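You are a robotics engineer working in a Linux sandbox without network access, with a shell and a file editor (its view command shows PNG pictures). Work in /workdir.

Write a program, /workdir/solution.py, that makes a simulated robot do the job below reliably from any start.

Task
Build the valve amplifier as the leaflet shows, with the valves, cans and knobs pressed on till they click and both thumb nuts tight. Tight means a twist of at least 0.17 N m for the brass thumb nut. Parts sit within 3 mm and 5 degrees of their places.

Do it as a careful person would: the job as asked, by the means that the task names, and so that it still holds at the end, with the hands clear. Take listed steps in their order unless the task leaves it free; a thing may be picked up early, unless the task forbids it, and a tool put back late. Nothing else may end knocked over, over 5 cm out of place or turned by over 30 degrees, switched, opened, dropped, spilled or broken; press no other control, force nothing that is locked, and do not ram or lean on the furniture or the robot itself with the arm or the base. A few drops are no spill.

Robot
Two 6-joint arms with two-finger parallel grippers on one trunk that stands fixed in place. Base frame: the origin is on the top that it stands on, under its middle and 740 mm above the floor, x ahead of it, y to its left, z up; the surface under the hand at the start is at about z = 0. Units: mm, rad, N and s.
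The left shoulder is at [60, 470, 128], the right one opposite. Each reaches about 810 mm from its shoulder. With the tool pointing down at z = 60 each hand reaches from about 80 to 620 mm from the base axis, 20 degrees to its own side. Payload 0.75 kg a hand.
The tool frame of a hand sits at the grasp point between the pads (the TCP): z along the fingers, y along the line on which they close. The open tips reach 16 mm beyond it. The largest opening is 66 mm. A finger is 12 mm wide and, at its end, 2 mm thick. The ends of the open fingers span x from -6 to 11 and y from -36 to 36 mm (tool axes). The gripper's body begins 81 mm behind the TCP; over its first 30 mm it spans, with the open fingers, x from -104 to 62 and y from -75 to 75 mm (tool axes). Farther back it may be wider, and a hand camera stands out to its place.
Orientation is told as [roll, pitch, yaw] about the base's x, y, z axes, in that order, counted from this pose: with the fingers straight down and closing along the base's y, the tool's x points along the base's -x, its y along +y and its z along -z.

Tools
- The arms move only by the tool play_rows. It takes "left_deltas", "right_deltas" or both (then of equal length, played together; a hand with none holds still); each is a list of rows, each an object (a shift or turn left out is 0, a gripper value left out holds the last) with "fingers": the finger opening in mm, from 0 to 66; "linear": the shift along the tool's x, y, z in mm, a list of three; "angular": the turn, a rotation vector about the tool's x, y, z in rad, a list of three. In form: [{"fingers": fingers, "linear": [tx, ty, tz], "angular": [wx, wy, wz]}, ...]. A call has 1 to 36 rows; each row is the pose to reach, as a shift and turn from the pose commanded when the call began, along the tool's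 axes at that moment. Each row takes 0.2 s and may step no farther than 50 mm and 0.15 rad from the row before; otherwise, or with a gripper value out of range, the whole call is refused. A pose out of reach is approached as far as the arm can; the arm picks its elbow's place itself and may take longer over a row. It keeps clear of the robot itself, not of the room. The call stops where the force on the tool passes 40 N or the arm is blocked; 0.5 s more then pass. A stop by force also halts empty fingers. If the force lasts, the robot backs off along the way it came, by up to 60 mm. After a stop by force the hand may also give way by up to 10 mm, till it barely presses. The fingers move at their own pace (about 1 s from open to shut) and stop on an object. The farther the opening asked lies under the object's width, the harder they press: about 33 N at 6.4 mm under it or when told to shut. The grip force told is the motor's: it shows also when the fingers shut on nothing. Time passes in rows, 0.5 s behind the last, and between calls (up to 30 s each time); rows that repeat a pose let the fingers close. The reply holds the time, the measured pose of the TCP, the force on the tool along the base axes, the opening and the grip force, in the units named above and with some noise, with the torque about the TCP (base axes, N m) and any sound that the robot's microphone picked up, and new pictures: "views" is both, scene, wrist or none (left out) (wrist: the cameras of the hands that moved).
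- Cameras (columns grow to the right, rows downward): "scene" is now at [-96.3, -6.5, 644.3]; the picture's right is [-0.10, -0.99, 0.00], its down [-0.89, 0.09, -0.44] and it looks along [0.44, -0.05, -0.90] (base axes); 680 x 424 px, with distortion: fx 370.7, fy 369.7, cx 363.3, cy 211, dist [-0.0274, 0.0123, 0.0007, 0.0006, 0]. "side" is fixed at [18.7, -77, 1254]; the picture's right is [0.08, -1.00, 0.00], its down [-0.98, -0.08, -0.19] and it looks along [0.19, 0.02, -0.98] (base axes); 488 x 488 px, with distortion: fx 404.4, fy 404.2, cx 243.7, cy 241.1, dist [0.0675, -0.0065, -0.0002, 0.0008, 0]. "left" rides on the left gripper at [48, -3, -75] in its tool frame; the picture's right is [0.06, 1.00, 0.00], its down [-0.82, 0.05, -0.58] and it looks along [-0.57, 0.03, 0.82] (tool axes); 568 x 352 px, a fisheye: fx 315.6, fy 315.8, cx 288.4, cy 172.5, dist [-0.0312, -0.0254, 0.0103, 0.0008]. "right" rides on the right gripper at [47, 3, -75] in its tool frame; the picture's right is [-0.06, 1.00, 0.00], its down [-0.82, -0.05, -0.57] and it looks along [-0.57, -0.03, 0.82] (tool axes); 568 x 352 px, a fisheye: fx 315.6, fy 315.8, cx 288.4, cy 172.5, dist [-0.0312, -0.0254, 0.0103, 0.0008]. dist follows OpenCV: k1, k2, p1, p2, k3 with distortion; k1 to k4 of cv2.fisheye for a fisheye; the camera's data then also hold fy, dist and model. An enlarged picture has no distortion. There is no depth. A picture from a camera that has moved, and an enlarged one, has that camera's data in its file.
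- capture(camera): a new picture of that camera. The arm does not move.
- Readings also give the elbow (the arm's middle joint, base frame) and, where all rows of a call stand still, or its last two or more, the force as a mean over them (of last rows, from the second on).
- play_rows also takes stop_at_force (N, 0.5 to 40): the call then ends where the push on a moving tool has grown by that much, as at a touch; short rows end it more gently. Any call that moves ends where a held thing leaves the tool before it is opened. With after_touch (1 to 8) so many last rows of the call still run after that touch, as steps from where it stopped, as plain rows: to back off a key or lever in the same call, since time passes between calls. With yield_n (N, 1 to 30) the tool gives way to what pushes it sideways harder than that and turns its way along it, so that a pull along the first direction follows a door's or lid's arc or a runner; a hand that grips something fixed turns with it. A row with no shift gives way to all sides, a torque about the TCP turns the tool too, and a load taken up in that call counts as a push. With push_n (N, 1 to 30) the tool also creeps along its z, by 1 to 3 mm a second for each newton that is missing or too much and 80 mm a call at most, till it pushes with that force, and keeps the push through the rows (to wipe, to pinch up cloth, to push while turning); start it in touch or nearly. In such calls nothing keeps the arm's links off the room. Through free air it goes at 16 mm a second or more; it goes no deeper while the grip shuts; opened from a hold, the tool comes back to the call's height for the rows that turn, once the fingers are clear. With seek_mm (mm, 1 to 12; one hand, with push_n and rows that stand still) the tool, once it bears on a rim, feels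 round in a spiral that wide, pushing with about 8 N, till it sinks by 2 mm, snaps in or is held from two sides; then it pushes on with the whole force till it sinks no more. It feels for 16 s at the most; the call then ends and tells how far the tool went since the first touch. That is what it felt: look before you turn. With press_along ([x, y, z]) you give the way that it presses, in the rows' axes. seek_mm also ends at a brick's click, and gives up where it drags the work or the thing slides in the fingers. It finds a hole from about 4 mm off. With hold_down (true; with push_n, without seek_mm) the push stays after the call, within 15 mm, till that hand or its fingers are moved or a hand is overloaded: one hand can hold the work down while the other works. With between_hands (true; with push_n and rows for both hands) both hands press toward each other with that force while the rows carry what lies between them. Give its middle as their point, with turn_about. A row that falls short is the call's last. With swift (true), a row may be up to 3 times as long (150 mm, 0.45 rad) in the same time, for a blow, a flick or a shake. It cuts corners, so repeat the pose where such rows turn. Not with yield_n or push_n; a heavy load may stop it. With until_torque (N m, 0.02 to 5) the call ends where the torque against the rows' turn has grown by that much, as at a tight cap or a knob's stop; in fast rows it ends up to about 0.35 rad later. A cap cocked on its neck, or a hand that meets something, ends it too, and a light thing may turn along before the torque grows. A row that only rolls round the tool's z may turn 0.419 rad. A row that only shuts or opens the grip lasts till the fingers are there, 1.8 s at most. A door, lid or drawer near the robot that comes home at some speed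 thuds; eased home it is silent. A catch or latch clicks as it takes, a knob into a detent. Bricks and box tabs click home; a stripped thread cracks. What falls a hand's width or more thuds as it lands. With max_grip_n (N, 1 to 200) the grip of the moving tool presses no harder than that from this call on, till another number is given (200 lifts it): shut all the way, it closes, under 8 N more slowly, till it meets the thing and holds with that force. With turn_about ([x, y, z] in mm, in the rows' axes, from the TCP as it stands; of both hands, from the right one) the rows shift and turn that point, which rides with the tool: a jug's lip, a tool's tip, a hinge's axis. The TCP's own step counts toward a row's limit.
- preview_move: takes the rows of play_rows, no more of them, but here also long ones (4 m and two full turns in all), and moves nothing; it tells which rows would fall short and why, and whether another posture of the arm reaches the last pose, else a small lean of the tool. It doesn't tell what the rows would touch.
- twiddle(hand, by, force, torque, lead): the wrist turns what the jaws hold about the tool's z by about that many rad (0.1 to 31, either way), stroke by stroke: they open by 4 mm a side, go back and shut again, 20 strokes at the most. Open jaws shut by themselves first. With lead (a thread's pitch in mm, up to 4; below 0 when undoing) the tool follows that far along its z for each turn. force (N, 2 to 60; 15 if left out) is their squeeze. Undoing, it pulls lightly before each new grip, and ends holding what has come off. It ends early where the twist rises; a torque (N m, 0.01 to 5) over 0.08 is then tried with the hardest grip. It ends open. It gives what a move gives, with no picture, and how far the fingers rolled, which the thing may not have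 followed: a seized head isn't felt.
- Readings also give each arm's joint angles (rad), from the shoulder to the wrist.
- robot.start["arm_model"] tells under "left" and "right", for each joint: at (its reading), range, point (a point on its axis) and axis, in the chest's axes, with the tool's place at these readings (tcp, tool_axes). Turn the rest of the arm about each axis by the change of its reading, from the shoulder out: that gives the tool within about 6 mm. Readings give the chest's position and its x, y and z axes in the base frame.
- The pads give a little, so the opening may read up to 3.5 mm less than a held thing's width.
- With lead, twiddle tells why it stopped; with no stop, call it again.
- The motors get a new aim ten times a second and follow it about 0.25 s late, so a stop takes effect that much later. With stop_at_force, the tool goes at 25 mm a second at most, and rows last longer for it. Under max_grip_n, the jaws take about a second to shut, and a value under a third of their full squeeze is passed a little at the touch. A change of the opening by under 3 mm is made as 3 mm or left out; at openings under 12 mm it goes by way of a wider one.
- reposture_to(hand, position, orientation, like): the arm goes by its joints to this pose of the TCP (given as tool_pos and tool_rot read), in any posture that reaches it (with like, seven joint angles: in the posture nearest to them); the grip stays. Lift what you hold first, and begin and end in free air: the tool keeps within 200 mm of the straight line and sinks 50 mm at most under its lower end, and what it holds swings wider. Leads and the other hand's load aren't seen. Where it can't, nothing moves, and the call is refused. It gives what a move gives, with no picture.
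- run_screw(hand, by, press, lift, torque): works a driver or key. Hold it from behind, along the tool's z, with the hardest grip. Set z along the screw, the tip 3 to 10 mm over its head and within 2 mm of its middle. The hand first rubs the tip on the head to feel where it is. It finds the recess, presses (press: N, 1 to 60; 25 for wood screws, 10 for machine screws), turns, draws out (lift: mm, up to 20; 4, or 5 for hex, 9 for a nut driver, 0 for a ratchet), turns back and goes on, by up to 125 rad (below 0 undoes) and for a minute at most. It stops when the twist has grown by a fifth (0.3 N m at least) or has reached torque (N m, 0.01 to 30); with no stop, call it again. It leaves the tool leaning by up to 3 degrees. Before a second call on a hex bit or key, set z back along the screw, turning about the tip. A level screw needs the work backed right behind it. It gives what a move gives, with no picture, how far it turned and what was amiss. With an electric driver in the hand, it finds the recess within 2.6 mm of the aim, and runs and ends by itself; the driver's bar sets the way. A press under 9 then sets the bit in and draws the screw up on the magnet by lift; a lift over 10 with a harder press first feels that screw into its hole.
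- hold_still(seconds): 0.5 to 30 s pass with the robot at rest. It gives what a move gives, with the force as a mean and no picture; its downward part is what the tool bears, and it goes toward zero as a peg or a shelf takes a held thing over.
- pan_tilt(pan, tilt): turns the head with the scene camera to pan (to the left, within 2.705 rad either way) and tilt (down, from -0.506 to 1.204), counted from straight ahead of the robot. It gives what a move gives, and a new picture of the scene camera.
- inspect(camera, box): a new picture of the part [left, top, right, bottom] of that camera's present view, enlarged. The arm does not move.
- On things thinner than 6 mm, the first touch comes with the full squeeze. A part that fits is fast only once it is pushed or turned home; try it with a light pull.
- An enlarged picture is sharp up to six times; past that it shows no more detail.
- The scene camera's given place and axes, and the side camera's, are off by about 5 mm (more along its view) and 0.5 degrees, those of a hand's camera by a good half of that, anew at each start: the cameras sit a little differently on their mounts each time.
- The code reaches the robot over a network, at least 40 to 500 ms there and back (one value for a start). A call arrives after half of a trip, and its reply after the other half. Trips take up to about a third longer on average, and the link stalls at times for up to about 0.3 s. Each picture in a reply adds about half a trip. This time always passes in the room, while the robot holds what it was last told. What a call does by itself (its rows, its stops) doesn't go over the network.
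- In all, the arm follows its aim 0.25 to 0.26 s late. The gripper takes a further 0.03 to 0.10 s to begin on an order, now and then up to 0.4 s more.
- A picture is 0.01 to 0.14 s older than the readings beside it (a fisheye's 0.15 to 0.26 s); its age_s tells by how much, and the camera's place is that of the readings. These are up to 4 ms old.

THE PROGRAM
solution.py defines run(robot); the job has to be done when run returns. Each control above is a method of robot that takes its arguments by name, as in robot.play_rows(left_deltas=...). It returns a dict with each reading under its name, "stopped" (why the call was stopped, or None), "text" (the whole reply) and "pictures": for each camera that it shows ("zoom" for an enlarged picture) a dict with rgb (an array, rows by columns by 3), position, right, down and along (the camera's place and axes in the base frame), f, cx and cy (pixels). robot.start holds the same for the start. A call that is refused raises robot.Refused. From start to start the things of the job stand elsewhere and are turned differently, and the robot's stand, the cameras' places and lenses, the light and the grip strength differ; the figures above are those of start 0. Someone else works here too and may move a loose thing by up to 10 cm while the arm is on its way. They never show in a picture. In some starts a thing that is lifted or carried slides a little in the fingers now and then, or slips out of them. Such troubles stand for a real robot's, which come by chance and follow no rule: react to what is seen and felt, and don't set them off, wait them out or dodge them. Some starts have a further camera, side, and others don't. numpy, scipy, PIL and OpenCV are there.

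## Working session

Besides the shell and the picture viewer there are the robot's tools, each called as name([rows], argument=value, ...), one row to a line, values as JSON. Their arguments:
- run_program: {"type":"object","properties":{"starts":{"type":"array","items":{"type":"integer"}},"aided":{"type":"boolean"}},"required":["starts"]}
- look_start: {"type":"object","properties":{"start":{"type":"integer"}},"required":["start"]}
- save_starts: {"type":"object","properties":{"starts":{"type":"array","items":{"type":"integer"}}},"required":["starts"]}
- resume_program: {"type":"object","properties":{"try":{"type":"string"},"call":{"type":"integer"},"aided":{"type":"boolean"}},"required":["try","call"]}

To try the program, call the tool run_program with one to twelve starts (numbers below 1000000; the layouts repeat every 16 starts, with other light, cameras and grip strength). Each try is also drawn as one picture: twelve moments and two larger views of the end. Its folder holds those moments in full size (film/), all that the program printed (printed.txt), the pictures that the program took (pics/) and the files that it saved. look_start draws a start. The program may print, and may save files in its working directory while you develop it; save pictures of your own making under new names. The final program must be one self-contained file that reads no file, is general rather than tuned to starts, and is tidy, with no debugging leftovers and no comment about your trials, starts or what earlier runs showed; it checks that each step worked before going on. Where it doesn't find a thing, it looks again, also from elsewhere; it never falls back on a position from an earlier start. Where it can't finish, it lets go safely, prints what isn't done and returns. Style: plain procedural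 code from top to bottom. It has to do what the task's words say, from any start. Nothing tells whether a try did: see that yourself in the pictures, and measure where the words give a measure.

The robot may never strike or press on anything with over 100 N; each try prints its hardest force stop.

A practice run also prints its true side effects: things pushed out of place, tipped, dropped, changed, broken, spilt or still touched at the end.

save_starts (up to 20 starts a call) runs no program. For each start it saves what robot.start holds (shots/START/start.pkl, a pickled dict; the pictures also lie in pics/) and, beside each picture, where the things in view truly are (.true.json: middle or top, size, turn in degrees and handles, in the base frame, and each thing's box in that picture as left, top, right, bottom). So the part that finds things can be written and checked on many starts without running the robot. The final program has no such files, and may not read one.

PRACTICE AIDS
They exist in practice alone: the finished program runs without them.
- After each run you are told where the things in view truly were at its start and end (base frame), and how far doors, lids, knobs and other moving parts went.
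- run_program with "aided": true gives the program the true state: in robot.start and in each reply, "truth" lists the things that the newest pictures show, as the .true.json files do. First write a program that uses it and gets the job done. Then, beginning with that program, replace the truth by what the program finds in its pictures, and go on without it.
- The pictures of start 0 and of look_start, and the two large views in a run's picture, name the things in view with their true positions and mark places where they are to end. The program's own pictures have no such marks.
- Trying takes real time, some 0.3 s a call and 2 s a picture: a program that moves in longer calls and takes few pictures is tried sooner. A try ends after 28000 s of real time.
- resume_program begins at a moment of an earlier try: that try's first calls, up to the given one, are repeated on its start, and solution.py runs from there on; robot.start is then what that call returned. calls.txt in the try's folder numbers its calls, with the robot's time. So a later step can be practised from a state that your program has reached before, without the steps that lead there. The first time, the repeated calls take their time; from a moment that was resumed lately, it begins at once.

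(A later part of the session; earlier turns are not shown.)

```bash
cd /workdir && cat src/60*.py
```

```text
# ---------------------------------------------------------------- picking up

FIT, PASS, MOVE = "to fit it", "to hand it over", "to move it"
BACK_OFF = 45.0
WIDE_OPEN = 66.0


def viewpoint(hand, point, towards, far, solids):
    """Motor angles from which the hand's camera sees a point from about this direction."""
    random, tries = np.random.default_rng(S.attempts), 800
    ways = unit(unit(np.array(towards, float)) + random.normal(size=(tries, 3)) * random.uniform(0, 0.4, (tries, 1)))
    tools = (shift(*point) @ turn(Z, heading(ways)) @ turn(Y, np.arccos(ways[:, 2])) @ shift(z=far) @ DOWN
             @ turn(Z, random.uniform(-np.pi, np.pi, tries)) @ turn(X, -0.17) @ inverse(S.arms[hand].mount))
    motors = motors_for(hand, tools)
    usable = joint_room(motors) > 0.03
    ways, tools, motors = ways[usable], tools[usable], motors[usable]
    sight = distance(point + ways[:, None] * np.arange(15, far, 12.0)[:, None], solids).min(-1)
    room = room_for_hand(tools, WIDE_OPEN, solids)
    cost = length(ways - unit(np.array(towards, float))) + 0.05 * abs(motors - S.arms[hand].goal).sum(1) + 0.02 * np.maximum(18 - sight, 0)
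    if not (room > 22).any():
        raise Trouble(f"the {hand} hand has no room to look at the part")
    return motors[np.where(room > 22, cost, np.inf).argmin()]


def look_at_part(camera, kind, pose, margin=22):
    points = apply(pose, part_points(kind))
    return look(camera, np.concatenate([points + step for step in cube((0, 0, 0), (margin, margin, 0))[::2]]))


def examine(hand, part):
    """Look at a loose part from above and from the side, and bring its pose up to date."""
    middle, solids = middle_of(part.kind, part.pose), obstacles(part)
    aside = np.cross(part.pose[:3, 2], UP) if not is_upright(part.pose) else unit((SHOULDER[hand] - middle) * (1, 1, 0))
    aside *= np.sign(aside @ (SHOULDER[hand] - middle))
    views = []
    for towards in (UP, UP + 0.8 * aside):
        travel(hand, viewpoint(hand, middle, towards, 190 + 0.8 * part.kind.half.max(), solids), fingers=WIDE_OPEN)
        set_fingers(hand, WIDE_OPEN)
        views.append(look_at_part(hand, part.kind, part.pose, 35))
    fits = [fit_resting(views, part.kind, pose) for _, pose in guesses(views, part.kind, apply(part.pose, part.kind.mark), close_up=True)]
    pose, score = max(fits, key=lambda f: f[1], default=(None, 0))
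    note("examined", part.kind.name, score, middle_of(part.kind, pose), middle_of(part.kind, pose) - middle, pose[:3, 2]) if fits else 0; seen("examine", views, part.kind, pose)  # dev
    if score < 0.3:
        raise Trouble(f"the {part.kind.name} is not where it was seen")
    part.pose = pose
    return views


def not_table(view, points):
    """Which of these points a view shows in another colour than the table's."""
    off = tint_of(cv2.GaussianBlur(colours_at(view, points), (0, 0), 0.8)) - S.table_tint
    return (length(off[..., :2]) > 0.17) | (off[..., 2] < -0.9) | (off[..., 2] > 0.35)


def clutter_round(view, part):
    """Points of whatever lies round a part, from a view from above."""
    middle = middle_of(part.kind, part.pose)[:2]
    points = grid(middle - 70, middle + 70, 2.0, 18)
    pixels = project(view, points)
    taken = not_table(view, points) & colours_at(view, points).any(-1)
    for cover in [apply(part.pose, p.points) for p in part.kind.shape] + view.hidden_by:
        taken &= ~within(pixels.reshape(-1, 2), silhouette(view, cover), -3.5 * pixels_per_mm(view, points[35, 35])).reshape(taken.shape)
    return points[ndimage.binary_opening(taken)]


def grips(heights, turns, leans, offsets=(0,), flips=(0,)):
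    """Tool poses in a part's frame: at a height, from a side, leaning from its axis, and held back."""
    height, side, lean, offset, flip = np.array(list(itertools.product(heights, turns, leans, offsets, flips))).T
    return shift(z=height) @ turn(Z, side) @ turn(Y, lean) @ shift(z=offset) @ DOWN @ turn(Z, flip)


def width_at(kind, grip):
    if not kind.is_round:
        return 2 * kind.half[abs(grip[..., :2, 1]).argmax(-1)]
    return np.where(grip[..., 2, 3] < 34, 2 * kind.half[0], kind.width)


def reach_for(hand, tools, back=BACK_OFF):
    return np.minimum(joint_room(motors_for(hand, tools)), joint_room(motors_for(hand, tools @ shift(z=-back))))


def seat_turns(kind, seat):
    """The poses, all equally right, that a part may have in its seat."""
    return S.chassis @ seat @ turn(Z, around(36 if kind.is_round else 2))


def reach_at_seat(hand, tools, kind, seat):
    above = shift(z=entry_depth(kind, seat) + 20) @ tools
    return np.minimum(joint_room(motors_for(hand, tools)), joint_room(motors_for(hand, above)))


def top_grips(hand, kind, seat):
    """The grips from above, each with its cost in mm of room; infinite where it cannot fit the part."""
    if kind is GUARD:
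        choices = (grips([kind.grip], around(2), (0, 0.13, -0.13))[:, None] @ turn(X, np.linspace(-0.18, 0.18, 7))).reshape(-1, 4, 4)
    else:
        choices = grips([kind.grip], around(24 if kind.is_round else 4), (0, 0.13, -0.13, 0.26, -0.26, 0.39, -0.39))
    if seat is None:
        return choices, np.full(len(choices), np.inf)
    lean = np.arccos(-choices[:, 2, 2].clip(-1, 1))
    reach = reach_at_seat(hand, seat_turns(kind, seat)[:, None] @ choices, kind, seat).max(0)
    fits = (reach > 0) & ((lean < 0.01) | (kind is not NUT))
    return choices, np.where(fits, 20 * lean + 40 * np.maximum(0.3 - reach, 0), np.inf)


def grip_choices(hand, kind, pose, seat):
    """The grips worth trying, each with what it is good for and what it costs in mm of room."""
    if is_upright(pose):
        choices, cost = top_grips(hand, kind, seat)
        uses = np.where(np.isfinite(cost), FIT, MOVE)
        cost = np.where(np.isfinite(cost), cost, 22 + 20 * np.arccos(-choices[:, 2, 2].clip(-1, 1)))
        if not kind.plugs_in:
            return choices, uses, cost
        slanted = grips(kind.height - np.array([20, 30]), around(24), (0.8, 0.95), (4,), (0, np.pi))
        return (np.concatenate([choices[uses == FIT], slanted]), np.append(uses[uses == FIT], np.full(len(slanted), MOVE)),
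                np.append(cost[uses == FIT], np.full(len(slanted), 22)))
    sides = heading(pose[2, :2]) + np.arange(-3, 4) * 0.2
    if not kind.plugs_in:
        choices = grips([kind.height - 16], sides, (0.8, 0.95), (6, 10), (0, np.pi))
        return choices, np.full(len(choices), MOVE), 22 + 6 * np.arccos(-(pose @ choices)[:, 2, 2].clip(-1, 1))
    choices = grips(np.arange(21, kind.height - 14, 5.0), sides, np.pi / 2 + np.array([-0.4, -0.2, 0, 0.2, 0.4]), (6, 10), (0, np.pi))
    passes = (choices[:, 2, 3] < kind.height - 41) & (choices[:, 2, 2] > -0.25) & (hand == LEFT)
    cost = 6 * np.arccos(-(pose @ choices)[:, 2, 2].clip(-1, 1)) + 0.05 * choices[:, 2, 3] + 5 * abs(choices[:, 2, 2])
    return choices, np.where(passes, PASS, MOVE), cost + np.where(passes, 0, 22)


def clear_of_robot(hand, tool):
    """Ask the robot whether its own body leaves room for a grip and for the way into it."""
    for pose in (tool, tool @ shift(z=-BACK_OFF)):
        closer = shift(*4 * unit(SHOULDER[hand] - pose[:3, 3]) * (1, 1, 0)) @ pose
        rows = rows_to(hand, links(hand, motors_for(hand, closer[None]))[2])
        if "no clear posture" in act("preview_move", **{hand + "_deltas": rows})["text"]:
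            return False
    return True


def choose_grip(hand, part, seat, clutter=(), checked=False):
    """The best grip that this hand can reach, with its use, its worth and how wide the fingers may open."""
    choices, uses, cost = grip_choices(hand, part.kind, part.pose, seat)
    tools = part.pose @ choices
    reach = reach_for(hand, tools)
    choices, uses, cost, tools, reach = (values[reach > 0] for values in (choices, uses, cost, tools, reach))
    if not len(choices):
        return Record(hand=hand, worth=-np.inf, room=-np.inf)
    widths, solids = width_at(part.kind, choices), obstacles(part)
    room, gap = np.zeros((2, len(choices)))
    for width in np.unique(widths):
        alike = widths == width
        fingers = apply(tools[alike], finger_points(width + 8).reshape(-1, 3))
        beside = cKDTree(clutter[:, :2]).query(fingers[..., :2], distance_upper_bound=20)[0] if len(clutter) else 20
        room[alike] = np.minimum(room_for_hand(tools[alike], width + 8, solids), 20 * (fingers[..., 2].min(1) - 1.5))
        gap[alike] = np.minimum(room[alike], np.maximum(beside - 3, fingers[..., 2] - 30).min(1))
    for tried in S.tried_grips:
        cost = cost + 15 * np.exp(-(length(to_vector(inverse(tried) @ tools) / (20, 20, 20, 0.4, 0.4, 0.4))) ** 2)
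    worth = (np.minimum(gap, 7) + 1.5 * np.minimum(gap, 0) + 3 * np.minimum(room, 0) - cost - 20 * np.maximum(0.25 - reach, 0)
             - 0.3 * abs(motors_for(hand, tools) - S.arms[hand].goal).sum(1))
    ranked = np.argsort(-worth)[:30]
    best = next((index for index in ranked if not checked or clear_of_robot(hand, tools[index])), ranked[0])
    note("  grip", hand, uses[best], to_vector(choices[best] @ DOWN), "room", room[best], gap[best], gap.max(), "cost", cost[best], "reach", reach[best], len(clutter))  # dev
    return Record(hand=hand, pose=choices[best], use=uses[best], worth=worth[best], room=room[best],
                  opening=min(widths[best] + 8 + np.clip(2 * gap[best] - 4, 0, 8), WIDE_OPEN))


def check_grip(hand, held=None):
    held = held or S.arms[hand].held
    if not -5 < opening(hand) - width_at(held.kind, inverse(held.pose)) < 3:
        raise Trouble(f"the {hand} hand does not hold the {held.kind.name} as it should")


def close_on(hand, kind, pose):
    set_fingers(hand, 0)
    held = Record(kind=kind, pose=inverse(tool_now(hand)) @ pose)
    note("closed", hand, opening(hand), to_vector(held.pose @ DOWN))  # dev
    check_grip(hand, held)
    S.arms[hand].held = held


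def measure_held(hand, also=()):
    """Find how the part lies between the fingers, where it may have slid or swung; `also` names further cameras."""
    check_grip(hand)
    held, tool = S.arms[hand].held, tool_now(hand)
    kind = held.kind
    views = [look_at_part(camera, kind, tool @ held.pose, 14) for camera in (hand, *also)]
    box = apply(tool @ held.pose, cube((0, 0, kind.height / 2), (*kind.half + 18, kind.height / 2 + 14)))
    wide, close = ([patch(view, box, detail) for view in views] for detail in (1.3, 4.0))
    centred = shift(y=-middle_of(kind, held.pose)[1]) @ held.pose
    slides = tool @ shift(*grid((-9, -9), (9, 15), 1.5).reshape(-1, 3).T[[0, 2, 1]])
    tried = []
    for swing in np.arange(-0.4, 0.41, 0.05):
        swung = turn(Y, swing) @ centred
        scores = sum(rough_scores(view, kind.shape, tool @ swung, slides @ swung) for view in wide)
        tried.append((scores.max(), slides[scores.argmax()] @ swung))
    starts = [tool @ centred] + [pose for _, pose in sorted(tried, key=lambda t: -t[0])[:3]]
    fits = [refine(close, kind.shape, start, tool, (3, 0.5, 3, 0.005, 0.08, 0.005)) for start in starts]
    pose, scores = fits[np.argmax([scores.sum() * (1 if index else 1.15) for index, (_, scores) in enumerate(fits)])]
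    note("held", hand, scores, to_vector(inverse(tool) @ pose @ inverse(held.pose)), [round(float(f[1].mean()), 2) for f in fits]); seen("held", views, kind, pose)  # dev
    if scores.max() < 0.2:
        raise Trouble(f"the {kind.name} cannot be made out in the {hand} hand")
    held.pose = inverse(tool) @ pose


def pick(hand, part, seat):
    """Pick a loose part up; tells what the grip is good for."""
    kind = part.kind
    views = examine(hand, part)
    plan = choose_grip(hand, part, seat, clutter_round(views[0], part), checked=True)
    if plan.room < -8:
        raise Trouble(f"there is no room to grip the {kind.name}")
    grip = plan.pose
    S.tried_grips.append(part.pose @ grip)
    approach(hand, part.pose @ grip @ shift(z=-BACK_OFF))
    views.append(look_at_part(hand, kind, part.pose))
    before = part.pose  # dev
    part.pose, _ = fit_resting(views, kind, part.pose)
    score = fit_resting(views[-1:], kind, part.pose)[1]
    note("last look", score, middle_of(kind, part.pose) - middle_of(kind, before)); seen("last", views[-1:], kind, part.pose)  # dev
    if score < 0.25:
        raise Trouble(f"the {kind.name} has been moved")
    set_fingers(hand, plan.opening)
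    slide(hand, part.pose @ grip @ shift(z=-BACK_OFF + 8))
    slide(hand, part.pose @ grip, stop_at_force=12)
    miss = to_vector(inverse(part.pose @ grip) @ tool_now(hand))
    note("descended", miss[:3], 1000 * miss[3:], str(S.now["stopped"])[:18])  # dev
    if miss[2] < -4:
        raise Trouble(f"the fingers met something before they were round the {kind.name}")
    close_on(hand, kind, part.pose)
    S.loose, S.tried_grips = [other for other in S.loose if other is not part], []
    slide(hand, shift(z=BACK_OFF) @ tool_goal(hand))
    measure_held(hand)
    return plan.use


def meeting_poses(held, seat):
    """Tool poses of both hands for passing a part from the left hand to the right one's fitting grip."""
    choices, cost = top_grips(RIGHT, held.kind, seat)
    choices = choices[cost <= cost.min() + 1]
    giver = hand_solids(inverse(held.pose), opening(LEFT) + 14)
    taker = np.concatenate([finger_points(held.kind.width + 14).reshape(-1, 3), BODY])
    gaps = distance(apply(choices, taker), giver).min(-1)
    random, tries = np.random.default_rng(S.attempts), 3000
    chosen = random.choice(np.argsort(-np.minimum(gaps, 12))[:10], tries)
    lefts = (shift(*random.uniform((240, -40, 70), (420, 180, 190), (tries, 3)).T) @ turn(Z, random.normal(np.pi / 2, 0.6, tries))
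             @ turn(Y, random.uniform(0.3, 1.3, tries)) @ DOWN @ turn(Z, random.uniform(-np.pi, np.pi, tries)))
    rights = lefts @ held.pose @ choices[chosen]
    reach = np.minimum(reach_for(LEFT, lefts), reach_for(RIGHT, rights, BACK_OFF + 40))
    lefts, rights, gaps, reach = (values[reach > 0.05] for values in (lefts, rights, gaps[chosen], reach))
    room = np.minimum(room_on_the_way(LEFT, lefts, obstacles()), room_for_hand(rights, WIDE_OPEN, obstacles()))
    twist = abs(motors_for(LEFT, lefts)[:, 3]) + abs(motors_for(RIGHT, rights)[:, 3])
    worth = np.minimum(room, 35) + 3 * np.minimum(gaps, 12) + 30 * np.minimum(reach, 0.3) - 0.08 * lefts[:, 2, 3] - 3 * twist
    if not len(worth) or gaps[worth.argmax()] < 2 or room[worth.argmax()] < 15:
        raise Trouble(f"the hands cannot meet over the {held.kind.name}")
    best = worth.argmax()
    note("meeting", len(worth), lefts[best][:3, 3], lefts[best][:3, 2], rights[best][:3, 2], "gap", gaps[best], "room", room[best], reach[best], twist[best])  # dev
    return lefts[best], inverse(lefts[best] @ held.pose) @ rights[best]


def hand_over(seat):
    held = S.arms[LEFT].held
    left, grip = meeting_poses(held, seat)
    approach(LEFT, left)
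    measure_held(LEFT)
    pose = tool_now(LEFT) @ held.pose
    travel(RIGHT, motors_for(RIGHT, pose @ grip @ shift(z=-BACK_OFF - 40)), fingers=WIDE_OPEN)
    settle(RIGHT, pose @ grip @ shift(z=-BACK_OFF))
    view = look_at_part(RIGHT, held.kind, pose)
    close = patch(view, cube(middle_of(held.kind, pose), held.kind.height / 2 + 15), 4.0)
    before = pose  # dev
    pose, score = refine([close], held.kind.shape, pose, pose @ grip, (2, 2, 1.5, 0.02, 0.02, 0.005), (3, 2, 1.5, 1, 0.7, 0.5, 0.3))
    note("right sees", score[0], to_vector(inverse(before @ grip) @ pose @ grip)); seen("meet", [view], held.kind, pose)  # dev
    check_grip(LEFT)
    set_fingers(RIGHT, held.kind.width + 14)
    settle(RIGHT, pose @ grip @ shift(z=-BACK_OFF + 8))
    slide(RIGHT, pose @ grip, stop_at_force=12)
    miss = to_vector(inverse(pose @ grip) @ tool_now(RIGHT))
    note("reached", miss[:3], 1000 * miss[3:], str(S.now["stopped"])[:18])  # dev
    if miss[2] < -5:
        raise Trouble("the right hand did not get round the part")
    close_on(RIGHT, held.kind, pose)
    let_go(LEFT)
    park(LEFT)
    measure_held(RIGHT)


def let_go(hand, spread=12):
    """Open the fingers and draw the hand back along them."""
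    set_fingers(hand, min(opening(hand) + spread, WIDE_OPEN))
    S.arms[hand].held = None
    slide(hand, tool_goal(hand) @ shift(z=-BACK_OFF))


def set_down(hand, seat):
    """Put the held part on a free piece of table, from where it can be picked up the right way."""
    held = S.arms[hand].held
    kind = held.kind
    taker = LEFT if kind.plugs_in else min((RIGHT, LEFT), key=lambda other: top_grips(other, kind, seat)[1].min())
    survey([])
    spots = grid((90, -500), (520, 330), 5.0)
    free = 5.0 * ndimage.distance_transform_edt(np.pad(~ndimage.binary_opening(not_table(S.overview, spots)), 1))[1:-1, 1:-1]
    free = np.minimum(free, distance(spots + (0, 0, 10), obstacles(), 100.0))
    far = length((spots - SHOULDER[taker])[..., :2])
    worth = np.minimum(free - max(kind.half.max(), kind.height / 2 * kind.plugs_in), 35) - 0.5 * np.maximum(abs(far - 400) - 130, 0)
    worth -= 0.5 * np.maximum(length((spots - SHOULDER[hand])[..., :2]) - 540, 0)
    order = np.argsort(-worth.ravel())[:400:4]
    rest = shift(z=kind.half[0]) @ turn(Y, np.pi / 2) @ shift(z=-kind.height / 2) if kind.plugs_in else np.eye(4)
    rest = rest @ turn(Z, np.pi - heading(inverse(held.pose)[:3, 2] * -1) if kind.plugs_in else 0)
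    places = (shift(*spots.reshape(-1, 3)[order].T)[:, None] @ turn(Z, around(12)) @ rest).reshape(-1, 4, 4)
    tools = places @ inverse(held.pose)
    reach = reach_for(hand, tools)
    worth = (np.repeat(worth.ravel()[order], 12) + np.minimum(room_for_hand(tools, opening(hand) + 12, obstacles()), 20)
             + 40 * np.minimum(reach, 0.3) - 1000 * (reach < 0))
    place = places[worth.argmax()]
    note("set down", hand, "for", taker, middle_of(kind, place), worth.max(), tools[worth.argmax()][:3, 2])  # dev
    if worth.max() < 20:
        raise Trouble(f"there is no free place to put the {kind.name} down")
    approach(hand, shift(z=BACK_OFF) @ place @ inverse(held.pose))
    measure_held(hand)
    slide(hand, shift(z=-1.5) @ place @ inverse(held.pose), stop_at_force=8)
    let_go(hand)
    S.loose.append(Record(kind=kind, pose=place, score=1.0))


def best_plan(parts, seat):
    """Which of these parts to take, with which hand and how."""
    plans = [(choose_grip(hand, part, seat), part) for part in parts for hand in (LEFT, RIGHT)]
    plan, part = max(plans, key=lambda p: p[0].worth + 20 * p[1].score)
    if plan.worth == -np.inf:
        raise Trouble(f"the {part.kind.name} is out of reach")
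    return plan, part


def standing_in_the_way(plan, part):
    """The standing parts that the hand would knock over on this grip."""
    return [other for other in S.loose if other is not part and is_upright(other.pose) and other.kind.height > 40
            and room_for_hand(part.pose @ plan.pose, plan.opening, [part_solid(other.kind, other.pose)]) < 1]


def fetch(kind, seat):
    """Get a part of this kind into a hand that can fit it; tells which hand that is."""
    for _ in range(5):
        parts = [part for part in S.loose if part.kind.name == kind.name]
        if not parts:
            raise Trouble(f"no {kind.name} was found")
        (plan, part), bound_for = best_plan(parts, seat), seat
        if standing_in_the_way(plan, part):
            (plan, part), bound_for = best_plan(standing_in_the_way(plan, part), None), None
        park(RIGHT if plan.hand == LEFT else LEFT)
        use = pick(plan.hand, part, bound_for)
        if use == FIT:
            return plan.hand
        if use == PASS:
            hand_over(seat)
            return RIGHT
        set_down(plan.hand, bound_for)
    raise Trouble(f"no good grip on the {kind.name} was had")
```

```bash
cd /workdir && cat src/70*.py src/90*.py; cat build.py mkres.py dev.py ed.py rep.sh lg.sh sh.py
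```

```text
# ---------------------------------------------------------------- fitting the parts

TIGHT = 0.17
WRIST_FRICTION = 0.06  # its share of the twist that is read
STROKE_START, STROKE_END = -2.6, 1.6


def clicks_home(kind):
    return kind.plugs_in or kind is KNOB


def entry_depth(kind, seat):
    """How far above its seat a part first meets what it slides into or over."""
    top = {TRANSFORMER.name: 55, SHIELD.name: 46.5 + INPUT_VALVE.height, SPACER.name: STUD_TOP, NUT.name: STUD_TOP,
           GUARD.name: 46.5 + POWER_VALVE.height, KNOB.name: SHAFT_TOP}
    return top.get(kind.name, SOCKET_Z) - seat[2, 3]


def best_turn(hand, seat):
    """The seat in the base frame, turned about its axis so that the hand has most room there."""
    held = S.arms[hand].held
    places = seat_turns(held.kind, seat)
    tools = places @ inverse(held.pose)
    motors, reach = motors_for(hand, tools), reach_at_seat(hand, tools, held.kind, seat)
    room = room_for_hand(tools, opening(hand) + 12, obstacles())
    middle = middle_of(held.kind, places[0])
    sight = apply(inverse(tools), middle + np.arange(25, 220, 8.0)[:, None] * unit(S.scene_pose[:3, 3] - middle))
    in_view = distance(sight, hand_solids(np.eye(4), opening(hand)), 15.0).min(-1)
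    worth = (np.minimum(room, 12) + 0.3 * in_view - 60 * np.maximum(0.4 - reach, 0)
             - np.nan_to_num(abs(motors[:, 5] - S.arms[hand].goal[5])))
    note("turn", room[worth.argmax()], in_view[worth.argmax()], reach[worth.argmax()], motors[worth.argmax()])  # dev
    if reach[worth.argmax()] < -0.1:
        raise Trouble(f"the {held.kind.name}'s seat is out of reach")
    return places[worth.argmax()]


def height_over(hand, place):
    """How far the held part's lower end is above its seat."""
    return (tool_now(hand) @ S.arms[hand].held.pose)[2, 3] - place[2, 3]


def hover(hand, kind, seat):
    """Bring the held part just over its seat; gives the pose that it is to have there."""
    held, lift = S.arms[hand].held, entry_depth(kind, seat) + 8
    for _ in range(4):
        place, before = best_turn(hand, seat), held.pose
        travel(hand, motors_for(hand, shift(z=lift + 12) @ place @ inverse(held.pose)))
        measure_held(hand, [SCENE])
        if length(apply(held.pose, part_points(kind)) - apply(before, part_points(kind))).max() < 4 + 0.02 * kind.half.max():
            settle(hand, shift(z=lift) @ place @ inverse(held.pose))
            return place
    raise Trouble(f"the {kind.name} keeps sliding in the fingers")


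def push(hand, force, rolls=np.zeros(8), **options):
    """Press straight down, rolling the tool to and fro by these angles."""
    down = inverse(tool_now(hand))[:3, :3] @ UNDER
    rows = S.arms[hand].aim @ np.array([from_vector([0, 0, 0, *(angle * down)]) for angle in rolls])
    play(hand, rows, push_n=force, press_along=down.tolist(), **options)
    note("pushed", force, options, np.ptp(rolls), (inverse(S.place) @ tool_now(hand) @ S.arms[hand].held.pose)[:3, 3] if S.arms[hand].held else tool_now(hand)[:3, 3], str(S.now["stopped"])[:18], S.now[hand + "_contact_force"], opening(hand), S.clicks)  # dev


def ease_off(hand):
    push(hand, 1.5)


def work_in(hand, kind, place):
    """Lower the held part into its seat, feeling for the way where it catches. Tells whether it went in."""
    left_over = 8 if kind is NUT else 6 if clicks_home(kind) else 3
    S.place = place  # dev
    slide(hand, shift(z=left_over - 6) @ place @ inverse(S.arms[hand].held.pose), stop_at_force=10)
    note("lowered", (inverse(place) @ tool_now(hand) @ S.arms[hand].held.pose)[:3, 3], str(S.now["stopped"])[:18], S.now[hand + "_contact_force"])  # dev
    wiggle = np.sin(around(12) * 2) * (0.08 if kind.is_round else 0.025)
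    for way in ({}, {"seek_mm": 3}, {"rolls": np.tile(wiggle, 2)}, {"seek_mm": 5}):
        push(hand, 8, **way)
        check_grip(hand)
        if height_over(hand, place) < left_over:
            return True
    return False


def roll(hand, by, step, **options):
    """Turn the last joint alone."""
    arm = S.arms[hand]
    arm.goal = arm.goal + by * np.eye(6)[5]
    return play(hand, arm.aim @ turn(Z, np.linspace(0, by, int(abs(by) / step) + 2)[1:]), **options)


def twist(hand):
    return -np.dot(S.now[hand + "_wrist_torque"], tool_now(hand)[:3, 2]) - WRIST_FRICTION


def tighten(hand):
    """Turn on in short steps for as long as the nut resists; gives the greatest steady twist that it bore."""
    twists, best = [], 0.0
    while best < 1.5 * TIGHT and (len(twists) < 6 or len(twists) < 26 and np.mean(twists[-6:]) > 0.07):
        roll(hand, 0.05, 0.03)
        twists.append(twist(hand))
        best = np.convolve(twists, np.ones(3) / 3).max()
    note("tighten", best, np.array(twists), opening(hand))  # dev
    return best


def grip_nut(hand, seat):
    """Take the nut on its stud anew, with the wrist wound back for a stroke."""
    set_fingers(hand, NUT.width + 12)
    reset_aim(hand)
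    roll(hand, STROKE_START - S.arms[hand].goal[5], 0.4)
    pose = S.chassis @ seat @ shift(z=NUT.grip + 2) @ DOWN
    settle(hand, pose @ turn(Z, STROKE_START - motors_for(hand, pose)[5]), within=1.5)
    set_fingers(hand, 0)
    if abs(opening(hand) - NUT.width) > 4:
        raise Trouble("the thumb nut is not on its stud")


def screw_down(hand, seat):
    """Run the nut down its thread, stroke by stroke, till it is tight."""
    for stroke in range(20):
        if stroke or S.arms[hand].goal[5] > STROKE_END - 0.3:
            grip_nut(hand, seat)
        ran_free = roll(hand, min(STROKE_END - S.arms[hand].goal[5], 4.5), 0.15, until_torque=0.17)
        note("stroke", stroke, ran_free, motors_now(hand)[5], twist(hand), tool_now(hand)[:3, 3] - (S.chassis @ seat)[:3, 3], opening(hand))  # dev
        if (not ran_free or twist(hand) > 0.12) and tighten(hand) > TIGHT + 0.02:
            return
    raise Trouble("the thumb nut does not get tight")


def fit(hand, kind, seat):
    """Put the held part in its seat, press or screw it home, and let go."""
    place = hover(hand, kind, seat)
    S.clicks = 0
    if not work_in(hand, kind, place):
        ease_off(hand)
        slide(hand, shift(z=entry_depth(kind, seat) + 20) @ place @ inverse(S.arms[hand].held.pose))
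        raise Trouble(f"the {kind.name} does not go into its seat")
    if clicks_home(kind):
        push(hand, 28, np.zeros(10))
    ease_off(hand)
    S.arms[hand].held = None
    S.fitted.append((kind, seat))
    if kind is NUT:
        screw_down(hand, seat)
    let_go(hand)


def press_home(hand, kind, seat):
    """Press on top of a part with the fingertips till it clicks."""
    tools = S.chassis @ seat @ grips([kind.height + TIP + 20], around(24), (0, 0.13, 0.26))
    reach = joint_room(motors_for(hand, tools))
    worth = np.minimum(room_for_hand(tools, 12, obstacles()), 15) + 60 * np.minimum(reach, 0.3) - 100 * tools[:, 2, 2]
    tool = tools[worth.argmax()]
    top = apply(S.chassis @ seat, (0, 0, kind.height))
    tool = shift(*(top - apply(tool, (0, 0, TIP)))[:2]) @ tool
    approach(hand, tool, fingers=12)
    slide(hand, shift(z=top[2] - apply(tool, (0, 0, TIP))[2]) @ tool, stop_at_force=8)
    push(hand, 30, np.zeros(15))
    ease_off(hand)
    slide(hand, shift(z=BACK_OFF) @ tool_goal(hand))


def check_seated(hand, kind, seat):
    """Look at a part that has been let go, from the hand and from the head."""
    place = S.chassis @ seat
    views = [look_at_part(hand, kind, place)]
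    park(hand)
    views.append(look_at_part(SCENE, kind, place))
    close = patches(views, kind, middle_of(kind, place), max(kind.half.max(), kind.height / 2) + 25, 4.0)
    fits = [refine(close, kind.shape, shift(z=rise) @ place, place, (1, 1, 2, 0.02, 0.02, 0.02)) for rise in (0, 5, 10, 15)]
    pose, scores = max(fits, key=lambda f: f[1].sum())
    note("seated", kind.name, scores, to_vector(inverse(place) @ pose), [round(float(f[1].mean()), 2) for f in fits], S.clicks); seen("seated", views, kind, pose)  # dev


# ---------------------------------------------------------------- the job

def wake(robot):
    """Start from the robot's own figures; the calibration improves on them."""
    vars(S).clear()
    S.robot, S.now, S.arms = robot, robot.start, {}
    S.chassis, S.leaflet, S.loose, S.fitted, S.tried_grips = None, None, [], [], []
    S.attempts = S.clicks = 0
    for hand in (LEFT, RIGHT):
        mount = inverse(read_pose(hand)) @ given_pose(robot.start["pictures"][hand])
        S.arms[hand] = Record(lag=USUAL_LAG, given_mount=mount, mount_readings=[mount], held=None)
        set_errors(hand, 0 * ERROR_SIZES)
        lose_aim(hand)


def free_hands():
    """Back off from whatever went wrong, put down what is still held, and park."""
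    for hand in (RIGHT, LEFT):
        arm = S.arms[hand]
        if arm.held and opening(hand) < 8:
            arm.held = None
        if not arm.held and abs(arm.goal - PARKED).max() > 0.01:
            set_fingers(hand, min(opening(hand) + 12, WIDE_OPEN))
            if reach_for(hand, tool_goal(hand)) > 0:
                slide(hand, tool_goal(hand) @ shift(z=-BACK_OFF))
        park(hand)
    for hand in (RIGHT, LEFT):
        if S.arms[hand].held:
            set_down(hand, None)


def keep_trying(what, action, tries):
    """Carry out an action; after each trouble, free the hands and try again. Tells whether it worked."""
    for attempt in range(tries):
        try:
            if attempt:
                free_hands()
            action(attempt)
            return True
        except Trouble as trouble:
            print(f"{what}: {trouble}")
            note("TROUBLE", what, trouble); snap(f"t{S.attempts}")  # dev
            S.attempts += 1
    return False


def get_ready(attempt):
    for hand in (LEFT, RIGHT):
        park(hand)
    calibrate()
    survey(list(KINDS))


def do_step(kind, seat, attempt):
    if attempt:
        survey(list(KINDS))
    hand = fetch(kind, seat)
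    fit(hand, kind, seat)
    if clicks_home(kind) and not S.clicks:
        press_home(hand, kind, seat)
    check_seated(hand, kind, seat)


def build(first=0):
    for number, (kind, seat) in list(enumerate(STEPS))[first:]:
        note("=====", number, kind.name); snap(f"s{number}")  # dev
        if not keep_trying(kind.name, lambda attempt: do_step(kind, seat, attempt), 6):
            return


def run(robot):
    wake(robot)
    if keep_trying("getting ready", get_ready, 3):
        build()
    keep_trying("clearing the hands", lambda attempt: free_hands(), 3)
    for kind, _ in STEPS[len(S.fitted):]:
        print(f"Not done: a {kind.name} is not fitted.")
import glob,sys,re
text=''.join(open(f).read() for f in sorted(glob.glob('/workdir/src/*.py')))
open('/workdir/amp.py','w').write(text)
if 'final' in sys.argv:
    open('/workdir/solution.py','w').write(''.join(l for l in text.splitlines(True) if not l.rstrip().endswith('# dev')).rstrip()+'\n')
"""mkres.py run snap first : writes solution.py resuming there; mkres.py fresh"""
import sys,pickle
sys.path.insert(0,'/workdir'); import amp
head='''import sys; sys.path.insert(0,'/workdir/%s')
import amp
sys.path.append('/workdir')
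from dev import *; from amp import *
def run(robot):
    try:
'''
tail='''    except Exception: note('CRASH',traceback.format_exc()[-1200:])
    note('END',len(S.fitted),'real',time.time()-T0,'cpu',time.process_time())
'''
if sys.argv[1]=='fresh': body='        amp.run(begin(robot))\n'
else:
    run,sn,a=sys.argv[1:4]
    body=f'''        restore('/workdir/runs/{run}/{sn}.pkl',robot)
        if '{sn}'[0]=='t': free_hands(); survey(list(KINDS))
        {"STEPS[%s:]=[]"%sys.argv[4] if len(sys.argv)>4 else ""}
        build({a}); free_hands()
'''
    print('call',pickle.load(open(f'/workdir/runs/{run}/{sn}.pkl','rb'))[0])
open('/workdir/solution.py','w').write(head%''+body+tail)
"""dev wrapper: logging, state snapshots"""
import sys,pickle,time,copy,numpy as np,cv2,re,traceback
sys.path.insert(0,'/workdir')
import amp
from amp import S
np.set_printoptions(precision=2,suppress=True,linewidth=220)
N=[0]; LOG=[None]; T0=time.time()
def fmt(a): return '%.2f'%a if isinstance(a,(float,np.floating)) else str(a)
def note(*a):
    if LOG[0] is None: print(*map(fmt,a)); return
    LOG[0].write('[%d %.0fs] '%(N[0],S.now['clock'])+' '.join(map(fmt,a))+'\n'); LOG[0].flush()
amp.note=note
READ=re.compile(r'^(clock|left_|right_|chest|head pan|truth|(left|right) joints allow)')
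def extra(r): return ' | '.join(l for l in r['text'].split('\n') if not READ.match(l) and l!=r['stopped'])
class Wrap:
    def __init__(s,robot,start=None): s.r=robot; s.start=start or robot.start; s.Refused=robot.Refused; s.f=open('acts.txt','w'); s.truth=robot.start.get('truth')
    def __getattr__(s,name):
        def call(**k):
            try: r=getattr(s.r,name)(**k)
            except s.r.Refused as e: s.f.write(f'REFUSED {name} {e}\n'); s.f.flush(); raise
            N[0]+=1
            if r.get('truth'): s.truth=r['truth']
            h=k.get('hand') or ('left' if 'left_deltas' in k else 'right')
            kk={a:(len(b) if 'deltas' in a else b) for a,b in k.items() if a not in('position','orientation','like')}
            if h+'_deltas' in k and 'fingers' in k[h+'_deltas'][0]: kk['fingers']=round(k[h+'_deltas'][0]['fingers'],1)
            t=f"{N[0]} {name} {kk}"
            if h+'_tool_pos' in r: t+=f" t={r['clock']} p={r[h+'_tool_pos']} F={r[h+'_contact_force']} w={r[h+'_gripper_width']} g={r[h+'_gripper_force']} stop={str(r['stopped'])[:75]} {extra(r)}"
            s.f.write(t+'\n'); s.f.flush()
            return r
        return call
def begin(robot):
    LOG[0]=open('log.txt','w'); return Wrap(robot)
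def strip(r): return {k:v for k,v in r.items() if k!='pictures'}
def snap(name):
    d={k:v for k,v in vars(S).items() if k not in('robot','overview')}; d['now']=strip(d['now'])
    pickle.dump((N[0],d,S.robot.start),open(f'{name}.pkl','wb')); note('snapshot',name,N[0])
def restore(path,robot=None):
    N[0],d,start=pickle.load(open(path,'rb')); vars(S).update(d)
    for p in S.loose+[a.held for a in S.arms.values() if a.held]: p.kind=amp.KINDS[p.kind.name]
    S.tried_grips=getattr(S,'tried_grips',[]); S.clicks=getattr(S,'clicks',0)
    S.fitted=[(amp.KINDS[k.name],s) for k,s in S.fitted]
    if robot: LOG[0]=open('log.txt','w'); S.robot=Wrap(robot,start)
    else: S.robot=amp.Record(start=start)
def keep(name,obj): pickle.dump(obj,open(name+'.pkl','wb'))

def crop(view,pts,size=220,margin=12,gam=.75,marks=()):
    px=amp.project(view,pts); m=margin*amp.pixels_per_mm(view,np.mean(pts,0))
    lo,hi=np.maximum(px.min(0)-m,0),np.minimum(px.max(0)+m,view.rgb.shape[1::-1]); k=size/max((hi-lo).max(),9); lo=(lo+hi)/2-size/2/k
    im=cv2.GaussianBlur(view.rgb,(0,0),max(.4/k,.1)) if k<1 else view.rgb
    im=cv2.warpAffine(im,np.c_[k*np.eye(2),-k*lo],(size,size),flags=cv2.INTER_CUBIC); im=(255*np.clip(im/220,0,1)**gam).astype(np.uint8)
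    for P,col in marks:
        if len(P):
            for p in (amp.project(view,P)-lo)*k: cv2.circle(im,tuple(int(np.clip(a,-999,9999)*16) for a in p),13,col,-1,cv2.LINE_AA,4)
    return im
def line(view,pieces,pose):
    v=amp.Record(**vars(view)); v.tint=view.rgb; return amp.apply(pose,amp.outline(v,pieces,pose).points)
def draw(view,kind,pose,size=220,margin=10,text=''):
    im=crop(view,amp.apply(pose,np.concatenate([p.points for p in kind.shape])),size,margin,marks=[(line(view,kind.shape,pose),(0,255,0))])
    cv2.putText(im,text,(2,12),0,.45,(255,0,255)); return im
import os
def seen(name,views,kind,pose):
    if LOG[0] is None or pose is None: return
    os.makedirs('seen',exist_ok=True)
    for i,v in enumerate(views):
        cv2.imwrite(f'seen/{N[0]:04d}_{name}{i}.jpg',draw(v,kind,pose,300,14,f'{N[0]} {name} {v.camera}')[...,::-1])
    pickle.dump(([amp.Record(**{**vars(v),'rgb':cv2.imencode('.jpg',v.rgb,[1,97])[1]}) for v in views],kind.name,pose,S.white,getattr(S,'table_tint',None)),open(f'seen/{N[0]:04d}_{name}.pkl','wb'))
amp.seen=seen; amp.snap=snap
def unseen(path):
    views,name,pose,S.white,S.table_tint=pickle.load(open(path,'rb'))
    for v in views: v.rgb=cv2.imdecode(v.rgb,1)
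    return views,amp.KINDS[name],pose
def truth(name,near=None):
    ts=[t for t in S.robot.truth or [] if name in t['name']]
    if near is not None and ts:
        d=S.chassis0[:3,3]-[*S.robot.start['truth'][0]['centre'][:2],0]; ts=[min(ts,key=lambda t:amp.length(t['centre']+d-near))]
    return [(t['centre'],t['tilt']) for t in ts]
def sub(p,a,b):
    p='/workdir/'+p if '.' in p else __import__('glob').glob(f'/workdir/src/{p}_*.py')[0]
    s=open(p).read(); assert s.count(a)==1,(p,s.count(a),a); open(p,'w').write(s.replace(a,b))
#!/bin/bash
# rep.sh RUN : troubles of every start
for d in runs/$1_*; do echo "== $d"; grep -h "TROUBLE\|END\|CRASH" $d/log.txt | cut -c1-130 | awk '{k=$0; sub(/^\[[^]]*\]/,"",k); if(k!=p) print; p=k}'; grep -h "heard: [^s]\|left the tool\|40 N\|blocked\|out of reach\|REFUSED" $d/acts.txt | sed 's/ p=.*stop=/ /; s/play_rows//; s/_deltas//' | cut -c1-${2:-210}; done
#!/bin/bash
# lg.sh RUN START from to [filter]
awk -v a=$3 -v b=$4 '{ if (match($0,/^\[[0-9]+ /)) n=substr($0,2,RLENGTH-2)+0; if (n>=a && n<=b) print }' runs/$1_start$2/log.txt | grep -v "${5:-settle\|snapshot}" | cut -c1-${6:-200} | sed 's/  */ /g'
"""sh.py size cols files...: contact sheet"""
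import sys,cv2,numpy as np,os
if os.path.exists('/workdir/v/a.png'): os.remove('/workdir/v/a.png')
size,cols=int(sys.argv[1]),int(sys.argv[2]); ims=[]
for f in sys.argv[3:]:
    im=cv2.imread(f); k=size/max(im.shape[:2]); im=cv2.resize(im,None,fx=k,fy=k,interpolation=cv2.INTER_AREA); ims.append(im)
H=max(i.shape[0] for i in ims); ims=[cv2.copyMakeBorder(i,0,H-i.shape[0],0,size-i.shape[1],0) for i in ims]
while len(ims)%cols: ims.append(ims[0]*0)
cv2.imwrite('/workdir/v/a.png',np.vstack([np.hstack(ims[i:i+cols]) for i in range(0,len(ims),cols)]))
```

View /workdir/start0/pics/000_scene.png

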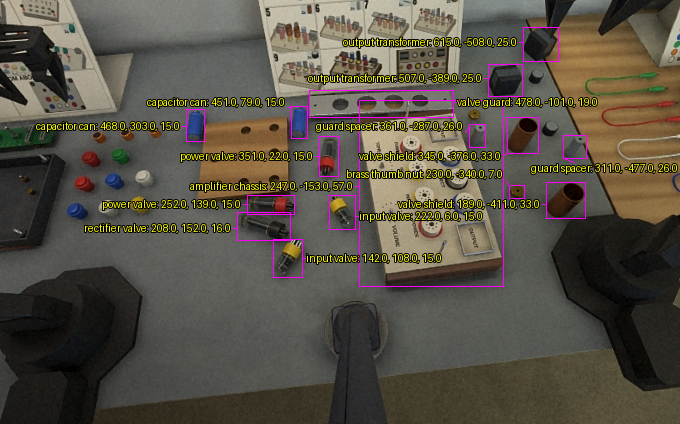

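```bash
cd /workdir && ./rep.sh 024 170; ls runs/024_start1 | head -50; df -h /workdir | tail -1
```

```text
== runs/024_start0
[991 1960s] END 18 real 1458.27 cpu 150.64
== runs/024_start1
[137 253s] TROUBLE rectifier valve the left hand has no room to look at the part
[633 1291s] TROUBLE valve shield the valve shield does not go into its seat
[1079 2191s] END 18 real 1747.20 cpu 196.53
1072  {'right': 10, 'push_n': 28, 'press_along': [-0.182471280359608, -0.013468340986011695, 0.9831189325992101]} t=2181.3 stopped in row 9 (right hand): the force on the
1073  {'right': 8, 'push_n': 1.5, 'press_along': [-0.17896576314732424, -0.023551154998166606, 0.9835733824780681]} t=2183.6 None stops so far: 1, the hardest at 40 N
1074  {'right': 1, 'fingers': 37.8} t=2184.8 None stops so far: 1, the hardest at 40 N
1075  {'right': 5} t=2186.5 None stops so far: 1, the hardest at 40 N
1077 reposture_to {'hand': 'right'} t=2187.9 None stops so far: 1, the hardest at 40 N
1078  {'right': 12} t=2191.3 None stops so far: 1, the hardest at 40 N
== runs/024_start2
[410 862s] TROUBLE power valve the power valve is not where it was seen
[439 930s] TROUBLE power valve the fingers met something before they were round the power valve
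[587 1267s] TROUBLE input valve the fingers met something before they were round the input valve
[740 1594s] TROUBLE valve shield the valve shield has been moved
[858 1837s] TROUBLE valve guard no valve guard was found
[903 1837s] END 13 real 1365.72 cpu 286.48
== runs/024_start3
[140 261s] TROUBLE rectifier valve the rectifier valve is not where it was seen
[169 332s] TROUBLE rectifier valve the fingers met something before they were round the rectifier valve
[251 523s] TROUBLE rectifier valve the rectifier valve cannot be made out in the right hand
[261 530s] TROUBLE rectifier valve there is no free place to put the rectifier valve down
[279 530s] TROUBLE clearing the hands there is no free place to put the rectifier valve down
[297 530s] END 2 real 560.61 cpu 148.94
== runs/024_start4
[973 1797s] END 18 real 1424.52 cpu 155.31
== runs/024_start5
[111 223s] TROUBLE output transformer the output transformer has been moved
[193 395s] CRASH d, pose) - RUN_UP, **options)
[193 395s] END 3 real 382.01 cpu 78.11
== runs/024_start6
[119 188s] TROUBLE output transformer the hand was stopped on its way
[445 762s] TROUBLE power valve the power valve is not where it was seen
[621 1119s] TROUBLE input valve the hand was stopped on its way
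[640 1154s] TROUBLE input valve the input valve is not where it was seen
[715 1289s] END 8 real 1121.68 cpu 269.44
119  {'right': 23} t=188.3 stopped in row 4 (right hand): the held thing left the tool; the commanded  
621  {'right': 15} t=1119.0 stopped in row 15 (right hand): the held thing left the tool; the commanded 
== runs/024_start7
[122 239s] TROUBLE output transformer the hand was stopped on its way
[141 292s] TROUBLE output transformer the output transformer is not where it was seen
[216 507s] END 1 real 547.74 cpu 183.93
122  {'right': 23} t=239.4 stopped in row 5 (right hand): the held thing left the tool; the commanded  heard: thud
acts.txt
calls.txt
film
film.png
log.txt
pics
printed.txt
s0.pkl
s1.pkl
s10.pkl
s11.pkl
s12.pkl
s13.pkl
s14.pkl
s15.pkl
s16.pkl
s17.pkl
s2.pkl
s3.pkl
s4.pkl
s5.pkl
s6.pkl
s7.pkl
s8.pkl
s9.pkl
seen
solution.py
t0.pkl
t1.pkl
/dev/vda        252G  4.0G   78G   5% /
```

```bash
cd /workdir && ./lg.sh 024 1 130 215; ls runs/024_start1/seen | grep jpg | awk -F_ '$1>=130 && $1<=215' | tr '\n' ' '
```

```text
[132 240s] travel right [ 234.56 -480.65 303.94] ways 1 lack 0 [26.03 54. ]
[134 244s] seated output transformer [0.54 0.53] [ 0.2 0.24 0.2 0. -0. -0. ] [0.53, 0.53, 0.29, 0.18] 0
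[134 244s] ===== 2 rectifier valve
[134 244s] grip left to hand it over [-6. 0.01 46. -2.22 0. 2.22] room 32.80 17.00 17.00 cost 2.31 reach 0.26 0
[134 244s] grip right to move it [-10. 0.02 21. -0. -1.57 -0. ] room 22.04 17.00 17.00 cost 23.06 reach 0.58 0
[134 244s] travel left [ 86.01 -103.69 128.88] ways 1 lack 0 [54. 42.5]
[137 253s] TROUBLE rectifier valve the left hand has no room to look at the part
[139 256s] travel left [225.42 454.33 303.63] ways 1 lack 0 [54. 54.]
[149 262s] survey [('rectifier valve', [79.0, -107.0, 16.0], 0.51), ('capacitor can', [176.0, 85.0, 15.0], 0.59), ('capacitor can', [487.0, 75.0, 15.0], 0.47), ('power valve', [528.0, 152.0, 15.0], 0.
[149 262s] grip left to hand it over [-10. 0.03 46. -2.22 0. 2.22] room 33.62 17.00 17.00 cost 2.30 reach 0.25 0
[149 262s] grip right to move it [-10. 0.03 21. -0. -1.57 -0. ] room 21.98 17.00 17.00 cost 23.05 reach 0.59 0
[149 262s] travel left [ 87.01 -104.73 128.83] ways 1 lack 0 [54. 54.]
[152 300s] travel left [ 126.68 -103.03 118.36] ways 1 lack 0 [54. 33.]
[155 305s] examined rectifier valve 0.45 [ 78.9 -106.69 14.56] [ 0.37 -0.14 -1.33] [-0.02 1. -0.01]
[157 305s] grip left to hand it over [-5.98 0.51 41. -2.18 0.09 2.18] room 36.06 17.00 17.00 cost 2.13 reach 0.24 0
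[157 305s] travel left [ 72.28 -116.29 81.9 ] ways 1 lack 0 [33. 30.78]
[163 324s] last look 0.44 [ 0.26 -0.01 0.34]
[166 329s] descended [1.41 0.64 1.5 ] [ 3.05 6.6 -2.69] None
[167 330s] closed left 28.90 [-43.34 1.14 0.55 -2.19 -0.09 2.17]
[169 332s] held left [0.45] [ 0.42 -0.08 -1.17 -0. 0.01 0. ] [0.45, 0.46, 0.45, 0.41]
[169 332s] meeting 591 [416.51 94.56 121.64] [-0.03 -0.79 -0.62] [ 0.26 0.59 -0.77] gap 14.18 room 54.00 0.47 1.22
[169 332s] travel left [414.32 88.94 138.08] ways 15 lack -14.60 [23.64 54. ]
[174 347s] held left [0.44] [ 0.35 -2.29 0.47 -0. 0.01 0. ] [0.44, 0.44, 0.44, 0.43]
[174 347s] travel right [384.45 19.17 221.32] ways 1 lack 0 [54. 54.]
[180 360s] right sees 0.21 [ 0.09 -1.64 0.53 0. 0. 0. ]
[186 372s] reached [-1.25 -1.98 -0.52] [ 3.35 -1.34 -1.34] None
[187 373s] closed right 29.30 [ 2.3 1.12 87.48 0. 0. 1.57]
[189 376s] travel left [225.42 454.33 303.63] ways 1 lack 0 [20.04 54. ]
[191 381s] held right [0.27] [ 7.25 -0.65 4.05 0. -0.12 0. ] [0.22, 0.21, 0.27, 0.18]
[191 381s] turn 54.00 15.00 0.56 [0.73 0.4 1.33 0.1 1.48 0.86]
[191 381s] travel right [ 385.02 -161.06 170.15] ways 11 lack 0 [49.33 20. ]
[194 385s] held right [0.28 0.25] [-1.13 -0.16 2.08 -0. 0.01 -0. ] [0.27, 0.28, 0.3, 0.29]
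[199 396s] lowered [ 1.31 -1.6 12.27] stopped in row 2 ( [-2.1, -3.2, -1.9]
[200 398s] pushed 8 {} 0.00 [-0.89 0.89 11.47] None [-1.2, -1.9, 1.6] 29.30 0
[201 411s] pushed 8 {'seek_mm': 3} 0.00 [ 6.28 3.87 -1.23] stopped in row 8 ( [0.9, 0.8, 3.2] 29.30 0
[202 414s] pushed 28 {} 0.00 [ 4.39 6.56 -27.86] None [0.2, 1.2, 3.9] 28.90 0
[203 416s] pushed 1.50 {} 0.00 [ 4.36 6.06 -28.44] None [-1.2, -1.4, 3.2] 28.90 0
[206 420s] travel right [ 379.15 -163.5 194.96] ways 1 lack 0 [ 0.06 33. ]
[213 437s] pushed 30 {} 0.00 [ 374.78 -157.67 81.14] None [-0.1, 0.7, 2.0] 12.20 0
[214 440s] pushed 1.50 {} 0.00 [ 374.99 -157.47 75.35] None [0.1, 0.3, 10.1] 11.80 0
0134_seated0.jpg 0134_seated1.jpg 0155_examine0.jpg 0155_examine1.jpg 0163_last0.jpg 0169_held0.jpg 0174_held0.jpg 0180_meet0.jpg 0191_held0.jpg 0194_held0.jpg 0194_held1.jpg 
```

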